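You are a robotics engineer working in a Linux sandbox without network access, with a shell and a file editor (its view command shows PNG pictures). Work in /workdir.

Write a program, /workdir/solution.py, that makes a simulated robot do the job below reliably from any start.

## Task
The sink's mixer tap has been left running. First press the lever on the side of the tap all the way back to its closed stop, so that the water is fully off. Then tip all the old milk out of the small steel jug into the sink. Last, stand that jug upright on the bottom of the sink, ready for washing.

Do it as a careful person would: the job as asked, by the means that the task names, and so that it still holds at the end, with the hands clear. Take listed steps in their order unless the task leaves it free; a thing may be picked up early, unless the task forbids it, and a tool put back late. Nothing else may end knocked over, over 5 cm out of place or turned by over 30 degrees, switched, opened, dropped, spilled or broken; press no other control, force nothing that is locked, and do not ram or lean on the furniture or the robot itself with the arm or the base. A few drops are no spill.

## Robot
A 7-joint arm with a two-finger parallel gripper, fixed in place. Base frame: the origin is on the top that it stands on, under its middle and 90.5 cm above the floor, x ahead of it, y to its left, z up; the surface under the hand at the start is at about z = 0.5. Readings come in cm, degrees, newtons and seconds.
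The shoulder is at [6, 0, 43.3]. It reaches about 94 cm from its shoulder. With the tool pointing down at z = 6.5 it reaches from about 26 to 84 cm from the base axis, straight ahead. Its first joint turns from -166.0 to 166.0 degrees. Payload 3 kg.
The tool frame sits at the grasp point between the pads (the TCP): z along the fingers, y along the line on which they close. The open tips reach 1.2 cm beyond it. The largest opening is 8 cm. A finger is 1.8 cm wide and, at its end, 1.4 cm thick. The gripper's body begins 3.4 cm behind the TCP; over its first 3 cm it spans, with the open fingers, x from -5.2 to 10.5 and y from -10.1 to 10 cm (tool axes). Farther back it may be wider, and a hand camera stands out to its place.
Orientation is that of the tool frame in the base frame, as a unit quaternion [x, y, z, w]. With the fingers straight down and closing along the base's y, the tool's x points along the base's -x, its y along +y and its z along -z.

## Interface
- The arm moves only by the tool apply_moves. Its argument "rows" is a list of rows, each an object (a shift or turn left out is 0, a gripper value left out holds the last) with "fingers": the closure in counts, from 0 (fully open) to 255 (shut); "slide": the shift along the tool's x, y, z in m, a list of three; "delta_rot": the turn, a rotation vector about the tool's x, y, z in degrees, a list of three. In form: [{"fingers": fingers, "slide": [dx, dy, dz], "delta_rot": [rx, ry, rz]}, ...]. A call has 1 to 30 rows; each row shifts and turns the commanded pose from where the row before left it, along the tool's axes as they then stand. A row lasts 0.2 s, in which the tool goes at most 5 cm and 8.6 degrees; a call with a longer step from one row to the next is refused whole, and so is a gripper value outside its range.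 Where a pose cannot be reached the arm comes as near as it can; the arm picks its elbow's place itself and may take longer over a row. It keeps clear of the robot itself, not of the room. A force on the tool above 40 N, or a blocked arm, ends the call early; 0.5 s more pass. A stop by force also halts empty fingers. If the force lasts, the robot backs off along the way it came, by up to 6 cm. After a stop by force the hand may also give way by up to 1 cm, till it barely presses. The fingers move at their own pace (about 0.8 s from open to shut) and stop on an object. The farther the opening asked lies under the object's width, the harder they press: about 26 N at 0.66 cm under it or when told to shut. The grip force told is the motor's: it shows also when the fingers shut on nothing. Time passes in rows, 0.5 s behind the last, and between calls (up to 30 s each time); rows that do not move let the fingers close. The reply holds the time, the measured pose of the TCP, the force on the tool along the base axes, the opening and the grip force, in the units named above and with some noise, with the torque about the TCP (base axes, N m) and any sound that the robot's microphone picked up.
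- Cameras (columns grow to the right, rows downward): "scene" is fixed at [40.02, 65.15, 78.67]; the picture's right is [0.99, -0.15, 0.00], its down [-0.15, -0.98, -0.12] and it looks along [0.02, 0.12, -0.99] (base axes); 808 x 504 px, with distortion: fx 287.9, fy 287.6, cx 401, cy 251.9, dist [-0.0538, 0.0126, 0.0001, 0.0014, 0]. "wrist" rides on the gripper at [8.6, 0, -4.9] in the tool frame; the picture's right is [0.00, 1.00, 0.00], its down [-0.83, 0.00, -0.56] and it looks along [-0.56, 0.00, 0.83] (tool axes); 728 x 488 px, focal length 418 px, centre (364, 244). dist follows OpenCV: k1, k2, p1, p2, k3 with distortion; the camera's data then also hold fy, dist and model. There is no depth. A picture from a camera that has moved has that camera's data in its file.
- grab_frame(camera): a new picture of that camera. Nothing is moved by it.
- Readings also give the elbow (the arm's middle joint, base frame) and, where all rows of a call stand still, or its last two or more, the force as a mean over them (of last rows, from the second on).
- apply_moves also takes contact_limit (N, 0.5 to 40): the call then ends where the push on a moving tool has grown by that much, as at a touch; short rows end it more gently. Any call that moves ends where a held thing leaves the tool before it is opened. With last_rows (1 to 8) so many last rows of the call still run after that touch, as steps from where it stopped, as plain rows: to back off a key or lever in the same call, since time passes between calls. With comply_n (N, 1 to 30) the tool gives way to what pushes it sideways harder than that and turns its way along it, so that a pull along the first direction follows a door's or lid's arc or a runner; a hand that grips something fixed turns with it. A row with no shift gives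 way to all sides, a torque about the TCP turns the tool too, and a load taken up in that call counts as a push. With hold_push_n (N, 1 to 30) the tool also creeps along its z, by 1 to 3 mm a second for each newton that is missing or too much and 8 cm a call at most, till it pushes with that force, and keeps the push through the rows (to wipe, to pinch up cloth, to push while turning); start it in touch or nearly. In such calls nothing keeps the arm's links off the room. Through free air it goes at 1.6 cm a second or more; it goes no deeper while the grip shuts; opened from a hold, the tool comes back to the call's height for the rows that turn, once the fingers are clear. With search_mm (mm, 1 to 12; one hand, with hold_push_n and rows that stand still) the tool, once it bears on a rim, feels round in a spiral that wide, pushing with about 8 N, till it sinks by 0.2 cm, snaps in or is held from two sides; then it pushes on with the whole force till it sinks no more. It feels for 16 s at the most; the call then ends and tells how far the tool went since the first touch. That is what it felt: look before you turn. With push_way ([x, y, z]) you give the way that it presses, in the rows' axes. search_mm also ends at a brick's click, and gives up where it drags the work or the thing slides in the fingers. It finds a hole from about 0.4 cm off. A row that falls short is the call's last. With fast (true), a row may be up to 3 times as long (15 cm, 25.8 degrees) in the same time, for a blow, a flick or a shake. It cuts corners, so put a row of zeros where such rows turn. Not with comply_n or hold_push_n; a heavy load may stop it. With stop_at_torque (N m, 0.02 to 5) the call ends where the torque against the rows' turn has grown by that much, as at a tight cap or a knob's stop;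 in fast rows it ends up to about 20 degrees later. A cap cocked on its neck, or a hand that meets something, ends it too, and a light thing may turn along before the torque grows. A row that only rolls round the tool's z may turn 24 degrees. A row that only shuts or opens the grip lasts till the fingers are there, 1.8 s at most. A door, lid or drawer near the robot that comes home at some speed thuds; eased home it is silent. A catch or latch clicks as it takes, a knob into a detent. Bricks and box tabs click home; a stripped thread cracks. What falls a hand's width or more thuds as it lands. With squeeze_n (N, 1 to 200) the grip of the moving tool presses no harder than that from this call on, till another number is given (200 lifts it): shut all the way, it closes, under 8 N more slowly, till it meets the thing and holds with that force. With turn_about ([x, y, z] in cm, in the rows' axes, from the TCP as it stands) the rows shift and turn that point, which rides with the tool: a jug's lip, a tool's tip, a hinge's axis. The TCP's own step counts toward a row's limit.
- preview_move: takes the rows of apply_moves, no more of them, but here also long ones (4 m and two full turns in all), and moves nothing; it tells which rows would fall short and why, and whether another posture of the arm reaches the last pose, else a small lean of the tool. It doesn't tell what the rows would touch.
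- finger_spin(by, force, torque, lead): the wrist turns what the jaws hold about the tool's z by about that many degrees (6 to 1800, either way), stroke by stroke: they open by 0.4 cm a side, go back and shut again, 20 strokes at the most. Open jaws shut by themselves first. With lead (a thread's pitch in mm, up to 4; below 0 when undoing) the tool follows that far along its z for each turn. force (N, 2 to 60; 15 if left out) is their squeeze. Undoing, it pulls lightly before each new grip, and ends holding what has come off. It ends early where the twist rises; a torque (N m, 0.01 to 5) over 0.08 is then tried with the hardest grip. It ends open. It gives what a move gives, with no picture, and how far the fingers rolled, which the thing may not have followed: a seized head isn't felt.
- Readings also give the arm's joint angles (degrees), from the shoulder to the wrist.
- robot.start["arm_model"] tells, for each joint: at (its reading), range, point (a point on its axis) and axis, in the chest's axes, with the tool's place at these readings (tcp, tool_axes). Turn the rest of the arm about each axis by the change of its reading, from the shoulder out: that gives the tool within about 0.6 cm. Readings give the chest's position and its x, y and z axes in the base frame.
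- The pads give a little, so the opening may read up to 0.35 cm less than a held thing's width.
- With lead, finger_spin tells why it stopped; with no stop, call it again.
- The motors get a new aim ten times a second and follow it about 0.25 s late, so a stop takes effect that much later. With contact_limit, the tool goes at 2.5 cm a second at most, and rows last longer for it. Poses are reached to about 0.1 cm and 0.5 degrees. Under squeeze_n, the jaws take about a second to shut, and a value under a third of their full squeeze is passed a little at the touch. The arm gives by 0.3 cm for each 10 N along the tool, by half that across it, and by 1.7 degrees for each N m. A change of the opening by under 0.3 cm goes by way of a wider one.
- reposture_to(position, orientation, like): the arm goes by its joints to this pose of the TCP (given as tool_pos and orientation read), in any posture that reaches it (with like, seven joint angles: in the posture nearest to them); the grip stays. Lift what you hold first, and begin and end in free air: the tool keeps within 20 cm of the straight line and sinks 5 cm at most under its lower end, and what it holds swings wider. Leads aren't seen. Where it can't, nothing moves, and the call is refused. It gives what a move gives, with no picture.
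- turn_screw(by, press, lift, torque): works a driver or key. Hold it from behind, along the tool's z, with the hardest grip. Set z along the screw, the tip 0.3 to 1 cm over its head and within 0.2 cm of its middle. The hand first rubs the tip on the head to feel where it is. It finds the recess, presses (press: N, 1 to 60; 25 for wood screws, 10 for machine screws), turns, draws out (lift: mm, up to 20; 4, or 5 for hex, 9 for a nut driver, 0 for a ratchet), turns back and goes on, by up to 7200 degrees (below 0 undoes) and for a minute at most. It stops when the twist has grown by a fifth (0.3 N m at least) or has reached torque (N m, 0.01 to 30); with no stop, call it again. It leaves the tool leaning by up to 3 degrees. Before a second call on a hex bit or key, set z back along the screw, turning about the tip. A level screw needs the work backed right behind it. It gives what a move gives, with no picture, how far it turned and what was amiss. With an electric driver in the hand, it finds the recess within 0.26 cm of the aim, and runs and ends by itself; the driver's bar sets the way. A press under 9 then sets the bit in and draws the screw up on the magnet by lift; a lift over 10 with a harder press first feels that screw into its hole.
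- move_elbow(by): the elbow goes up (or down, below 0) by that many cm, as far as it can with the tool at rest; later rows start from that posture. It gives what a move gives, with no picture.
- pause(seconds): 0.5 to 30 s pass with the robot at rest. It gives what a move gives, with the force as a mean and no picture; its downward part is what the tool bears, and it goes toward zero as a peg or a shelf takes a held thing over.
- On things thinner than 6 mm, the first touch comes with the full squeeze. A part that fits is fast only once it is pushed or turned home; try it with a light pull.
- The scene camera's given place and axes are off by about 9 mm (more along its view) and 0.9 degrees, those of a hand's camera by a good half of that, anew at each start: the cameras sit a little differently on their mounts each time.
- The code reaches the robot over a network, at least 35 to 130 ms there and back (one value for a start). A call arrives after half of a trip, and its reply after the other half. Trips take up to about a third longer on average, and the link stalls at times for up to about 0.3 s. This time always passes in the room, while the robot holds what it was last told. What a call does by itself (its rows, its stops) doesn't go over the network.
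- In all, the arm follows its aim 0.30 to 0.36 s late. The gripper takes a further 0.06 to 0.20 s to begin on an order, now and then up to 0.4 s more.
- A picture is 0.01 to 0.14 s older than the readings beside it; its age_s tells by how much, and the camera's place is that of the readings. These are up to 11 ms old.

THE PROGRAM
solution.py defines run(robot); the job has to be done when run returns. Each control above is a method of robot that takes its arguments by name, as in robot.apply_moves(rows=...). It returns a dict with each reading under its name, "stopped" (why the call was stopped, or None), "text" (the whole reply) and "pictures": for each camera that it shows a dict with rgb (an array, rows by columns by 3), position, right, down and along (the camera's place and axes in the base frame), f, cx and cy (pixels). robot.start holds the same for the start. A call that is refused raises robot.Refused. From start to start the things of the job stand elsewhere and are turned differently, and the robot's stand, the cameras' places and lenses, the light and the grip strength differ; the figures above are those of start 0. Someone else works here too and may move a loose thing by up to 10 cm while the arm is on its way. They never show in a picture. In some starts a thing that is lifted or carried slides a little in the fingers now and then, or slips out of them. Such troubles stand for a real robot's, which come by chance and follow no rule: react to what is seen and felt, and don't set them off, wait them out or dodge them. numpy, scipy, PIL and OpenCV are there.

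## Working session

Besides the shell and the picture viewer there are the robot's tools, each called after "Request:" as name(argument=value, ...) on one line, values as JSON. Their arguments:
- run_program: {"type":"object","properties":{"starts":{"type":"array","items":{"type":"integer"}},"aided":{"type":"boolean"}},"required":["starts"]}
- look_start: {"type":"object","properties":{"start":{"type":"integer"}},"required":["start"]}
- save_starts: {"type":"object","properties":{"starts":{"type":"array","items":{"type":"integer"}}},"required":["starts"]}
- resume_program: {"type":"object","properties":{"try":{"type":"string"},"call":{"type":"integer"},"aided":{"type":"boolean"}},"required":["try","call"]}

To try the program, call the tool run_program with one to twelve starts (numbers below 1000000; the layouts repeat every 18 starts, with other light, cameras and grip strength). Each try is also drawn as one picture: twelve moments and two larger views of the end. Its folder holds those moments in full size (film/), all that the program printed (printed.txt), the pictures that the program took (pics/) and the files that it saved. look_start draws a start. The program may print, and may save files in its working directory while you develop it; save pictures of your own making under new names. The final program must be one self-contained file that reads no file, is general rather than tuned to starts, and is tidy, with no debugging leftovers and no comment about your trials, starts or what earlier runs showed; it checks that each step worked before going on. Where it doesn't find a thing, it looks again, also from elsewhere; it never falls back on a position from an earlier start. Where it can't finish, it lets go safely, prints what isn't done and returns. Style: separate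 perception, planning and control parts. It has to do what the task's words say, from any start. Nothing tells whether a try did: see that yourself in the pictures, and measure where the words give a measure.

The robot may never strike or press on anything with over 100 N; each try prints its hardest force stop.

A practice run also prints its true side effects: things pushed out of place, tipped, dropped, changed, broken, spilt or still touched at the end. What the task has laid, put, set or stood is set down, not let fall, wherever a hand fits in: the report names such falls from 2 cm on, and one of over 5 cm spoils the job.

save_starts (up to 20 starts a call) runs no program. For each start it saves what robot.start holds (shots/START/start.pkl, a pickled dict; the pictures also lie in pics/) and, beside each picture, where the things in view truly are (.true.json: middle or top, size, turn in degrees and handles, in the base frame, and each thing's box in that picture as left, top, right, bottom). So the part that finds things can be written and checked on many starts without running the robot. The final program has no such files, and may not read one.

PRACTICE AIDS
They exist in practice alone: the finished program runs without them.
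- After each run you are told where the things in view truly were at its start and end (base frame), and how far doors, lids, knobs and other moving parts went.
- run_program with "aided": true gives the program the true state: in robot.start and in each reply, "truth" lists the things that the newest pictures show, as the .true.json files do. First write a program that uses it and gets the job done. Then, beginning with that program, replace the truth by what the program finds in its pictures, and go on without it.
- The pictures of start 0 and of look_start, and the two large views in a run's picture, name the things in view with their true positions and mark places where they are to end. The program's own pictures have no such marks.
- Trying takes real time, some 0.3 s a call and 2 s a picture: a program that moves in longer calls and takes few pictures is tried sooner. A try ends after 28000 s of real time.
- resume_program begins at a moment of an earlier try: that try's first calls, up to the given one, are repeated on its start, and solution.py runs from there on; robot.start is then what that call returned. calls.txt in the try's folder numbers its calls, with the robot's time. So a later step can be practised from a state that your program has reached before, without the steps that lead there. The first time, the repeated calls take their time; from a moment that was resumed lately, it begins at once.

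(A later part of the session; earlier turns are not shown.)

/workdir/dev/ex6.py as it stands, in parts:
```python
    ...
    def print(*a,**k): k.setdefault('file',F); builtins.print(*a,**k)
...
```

```bash
cd /workdir; python3 - <<'E'
import cv2,glob,numpy as np
ims=[]
for s in range(61,73):
    f=sorted(glob.glob(f'/workdir/runs/023_start{s}/pics/*wrist*.png'))
    if s==61: print(f[-4:])
    im=cv2.imread(f[-2]); im=(255*(im/255.)**0.7).astype(np.uint8)[40:400,120:560]
    cv2.putText(im,str(s),(5,25),0,0.8,(0,255,255),2); ims.append(im)
m=np.vstack([np.hstack(ims[i:i+4]) for i in (0,4,8)]); cv2.imwrite('/workdir/tmp/m.png',cv2.resize(m,None,fx=0.85,fy=0.85,interpolation=cv2.INTER_AREA))
E
awk '{printf "%s:%s:%s ",$1,$2,substr($4,1,3)}' runs/023_start67/calls.txt | cut -c600-1900
```

```text
['/workdir/runs/023_start61/pics/105_wrist.png', '/workdir/runs/023_start61/pics/114_wrist.png', '/workdir/runs/023_start61/pics/117_wrist.png', '/workdir/runs/023_start61/pics/122_wrist.png']
.1:app 52:123.1:rep 53:125.0:rep 54:127.5:rep 55:129.0:rep 56:130.1:pau 57:130.2:gra 58:136.2:app 59:138.8:pau 60:139.9:pau 61:140.1:gra 62:145.2:app 63:147.2:app 64:149.3:app 65:150.4:pau 66:150.5:gra 67:154.5:pau 68:157.8:app 69:158.9:pau 70:159.0:gra 71:164.7:app 72:166.2:app 73:167.6:app 74:170.5:app 75:175.6:app 76:185.1:rep 77:186.8:rep 78:188.6:rep 79:190.3:rep 80:192.2:rep 81:194.1:rep 82:195.6:rep 83:196.8:rep 84:197.9:pau 85:198.0:gra 86:203.1:app 87:205.7:pau 88:206.8:pau 89:206.9:gra 90:212.4:app 91:214.2:app 92:216.3:app 93:217.4:pau 94:217.5:gra 95:221.3:pau 96:223.6:app 97:225.2:pau 98:226.5:app 99:229.9:app 100:231.4:app 101:233.7:rep 102:236.1:rep 103:238.9:rep 104:240.8:rep 105:242.7:rep 106:244.6:rep 107:245.7:pau 108:245.8:gra 109:248.0:rep 110:249.3:rep 111:250.5:pau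 112:250.6:gra 113:253.0:rep 114:254.6:rep 115:255.7:pau 116:255.8:gra 117:266.2:app 118:275.1:pau 119:276.0:app 120:279.4:app 121:280.4:app 122:285.1:app 123:294.0:rep 124:295.5:rep 125:297.2:rep 126:299.7:rep 127:301.2:rep 128:302.3:pau 129:302.4:gra 130:307.4:app 131:310.0:pau 132:311.1:pau 133:311.2:gra 134:316.1:app 135:317.6:app 136:319.8:app 137:320.9:pau 138:321.0:gra 139:324.7:pau 140:328.4:app 141:329.5:pau 142:329.6:gra 143:334.1:app 144:337.7:app 145:341.0:app 146:343.6:pau 147:344.7:pa
```

View /workdir/runs/023_start67/film.png

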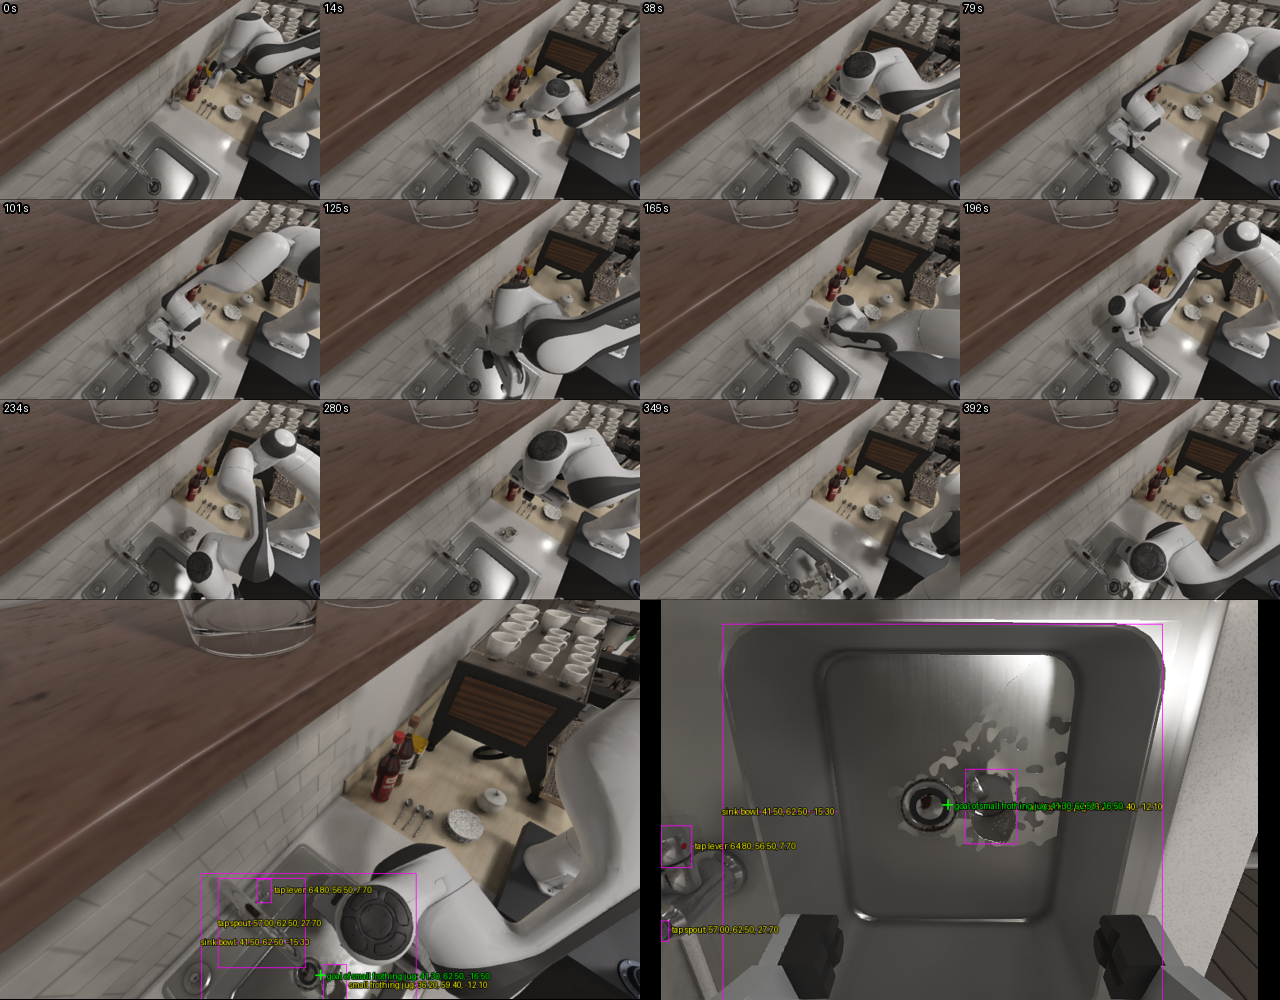

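View /workdir/tmp/m.png

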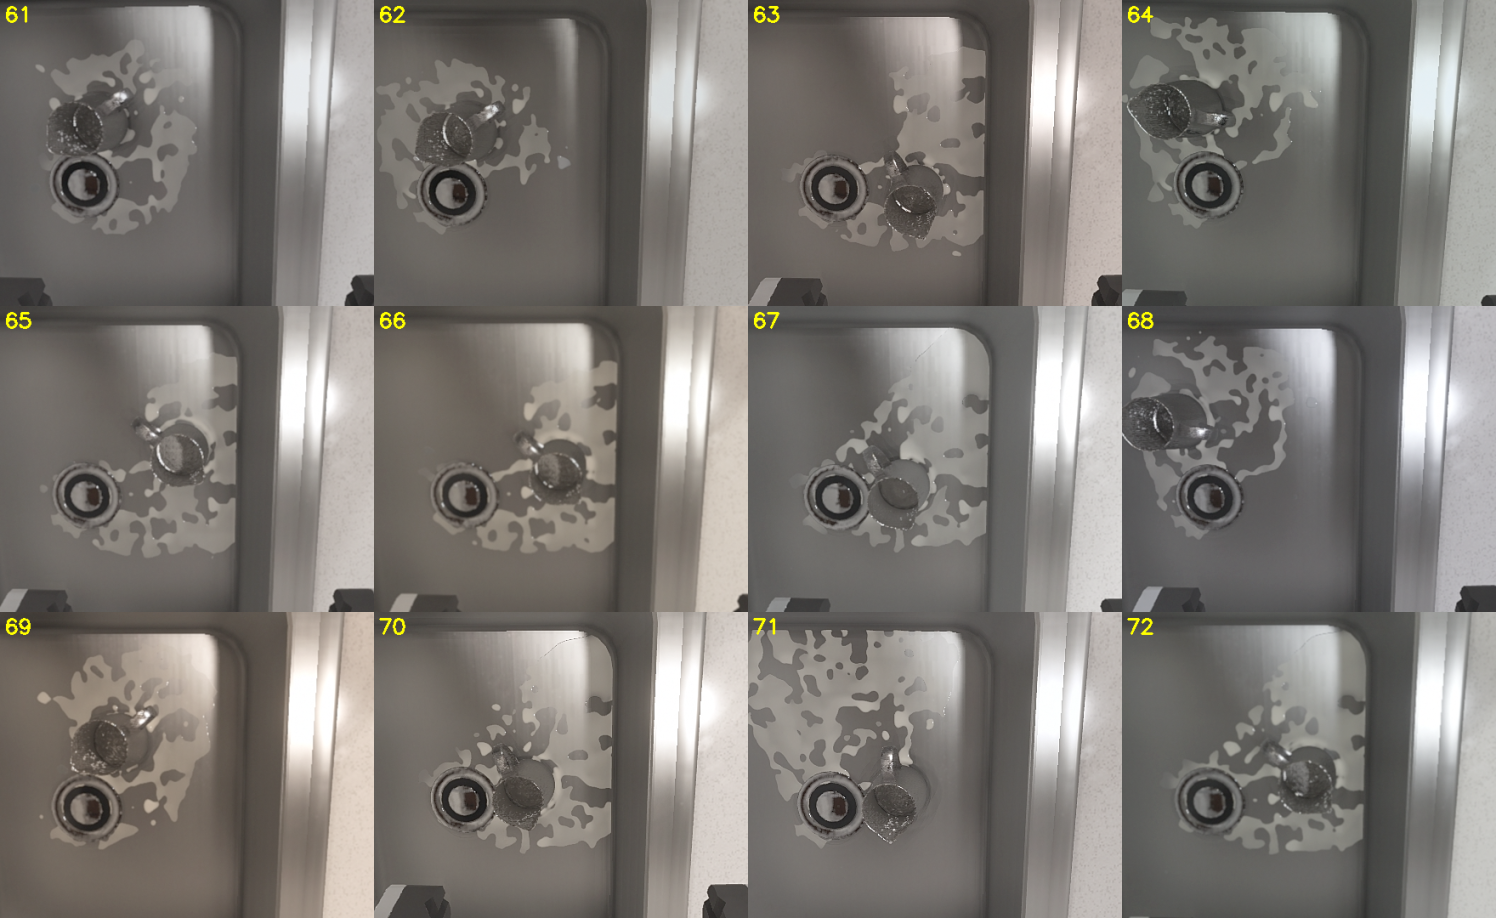

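```bash
cd /workdir && cmp solution.py final_candidate_1.py && echo same && wc -l solution.py && python3 -m py_compile solution.py && echo compiles && grep -nE "open\(|pickle|truth|imwrite|np\.load|np\.save" solution.py; grep -nE "^(import|from) " solution.py; ls
```

```text
same
1199 solution.py
compiles
10:from dataclasses import dataclass, replace
11:from itertools import combinations, product
13:import cv2
14:import numpy as np
15:from scipy.optimize import least_squares, minimize
16:from scipy.sparse.csgraph import dijkstra
17:from scipy.spatial.transform import Rotation
__pycache__
build.sh
dev
final_candidate_1.py
pics
runs
shots
solution.py
src
src_run020
start0
t1.py
t10.py
t11.py
t12.py
t13.py
t14.py
t15.py
t16.py
t17.py
t18.py
t19.py
t2.py
t20.py
t21.py
t22.py
t23.py
t24.py
t3.py
t4.py
t5.py
t6.py
t7.py
t8.py
t9.py
t_sum.py
tmp
```

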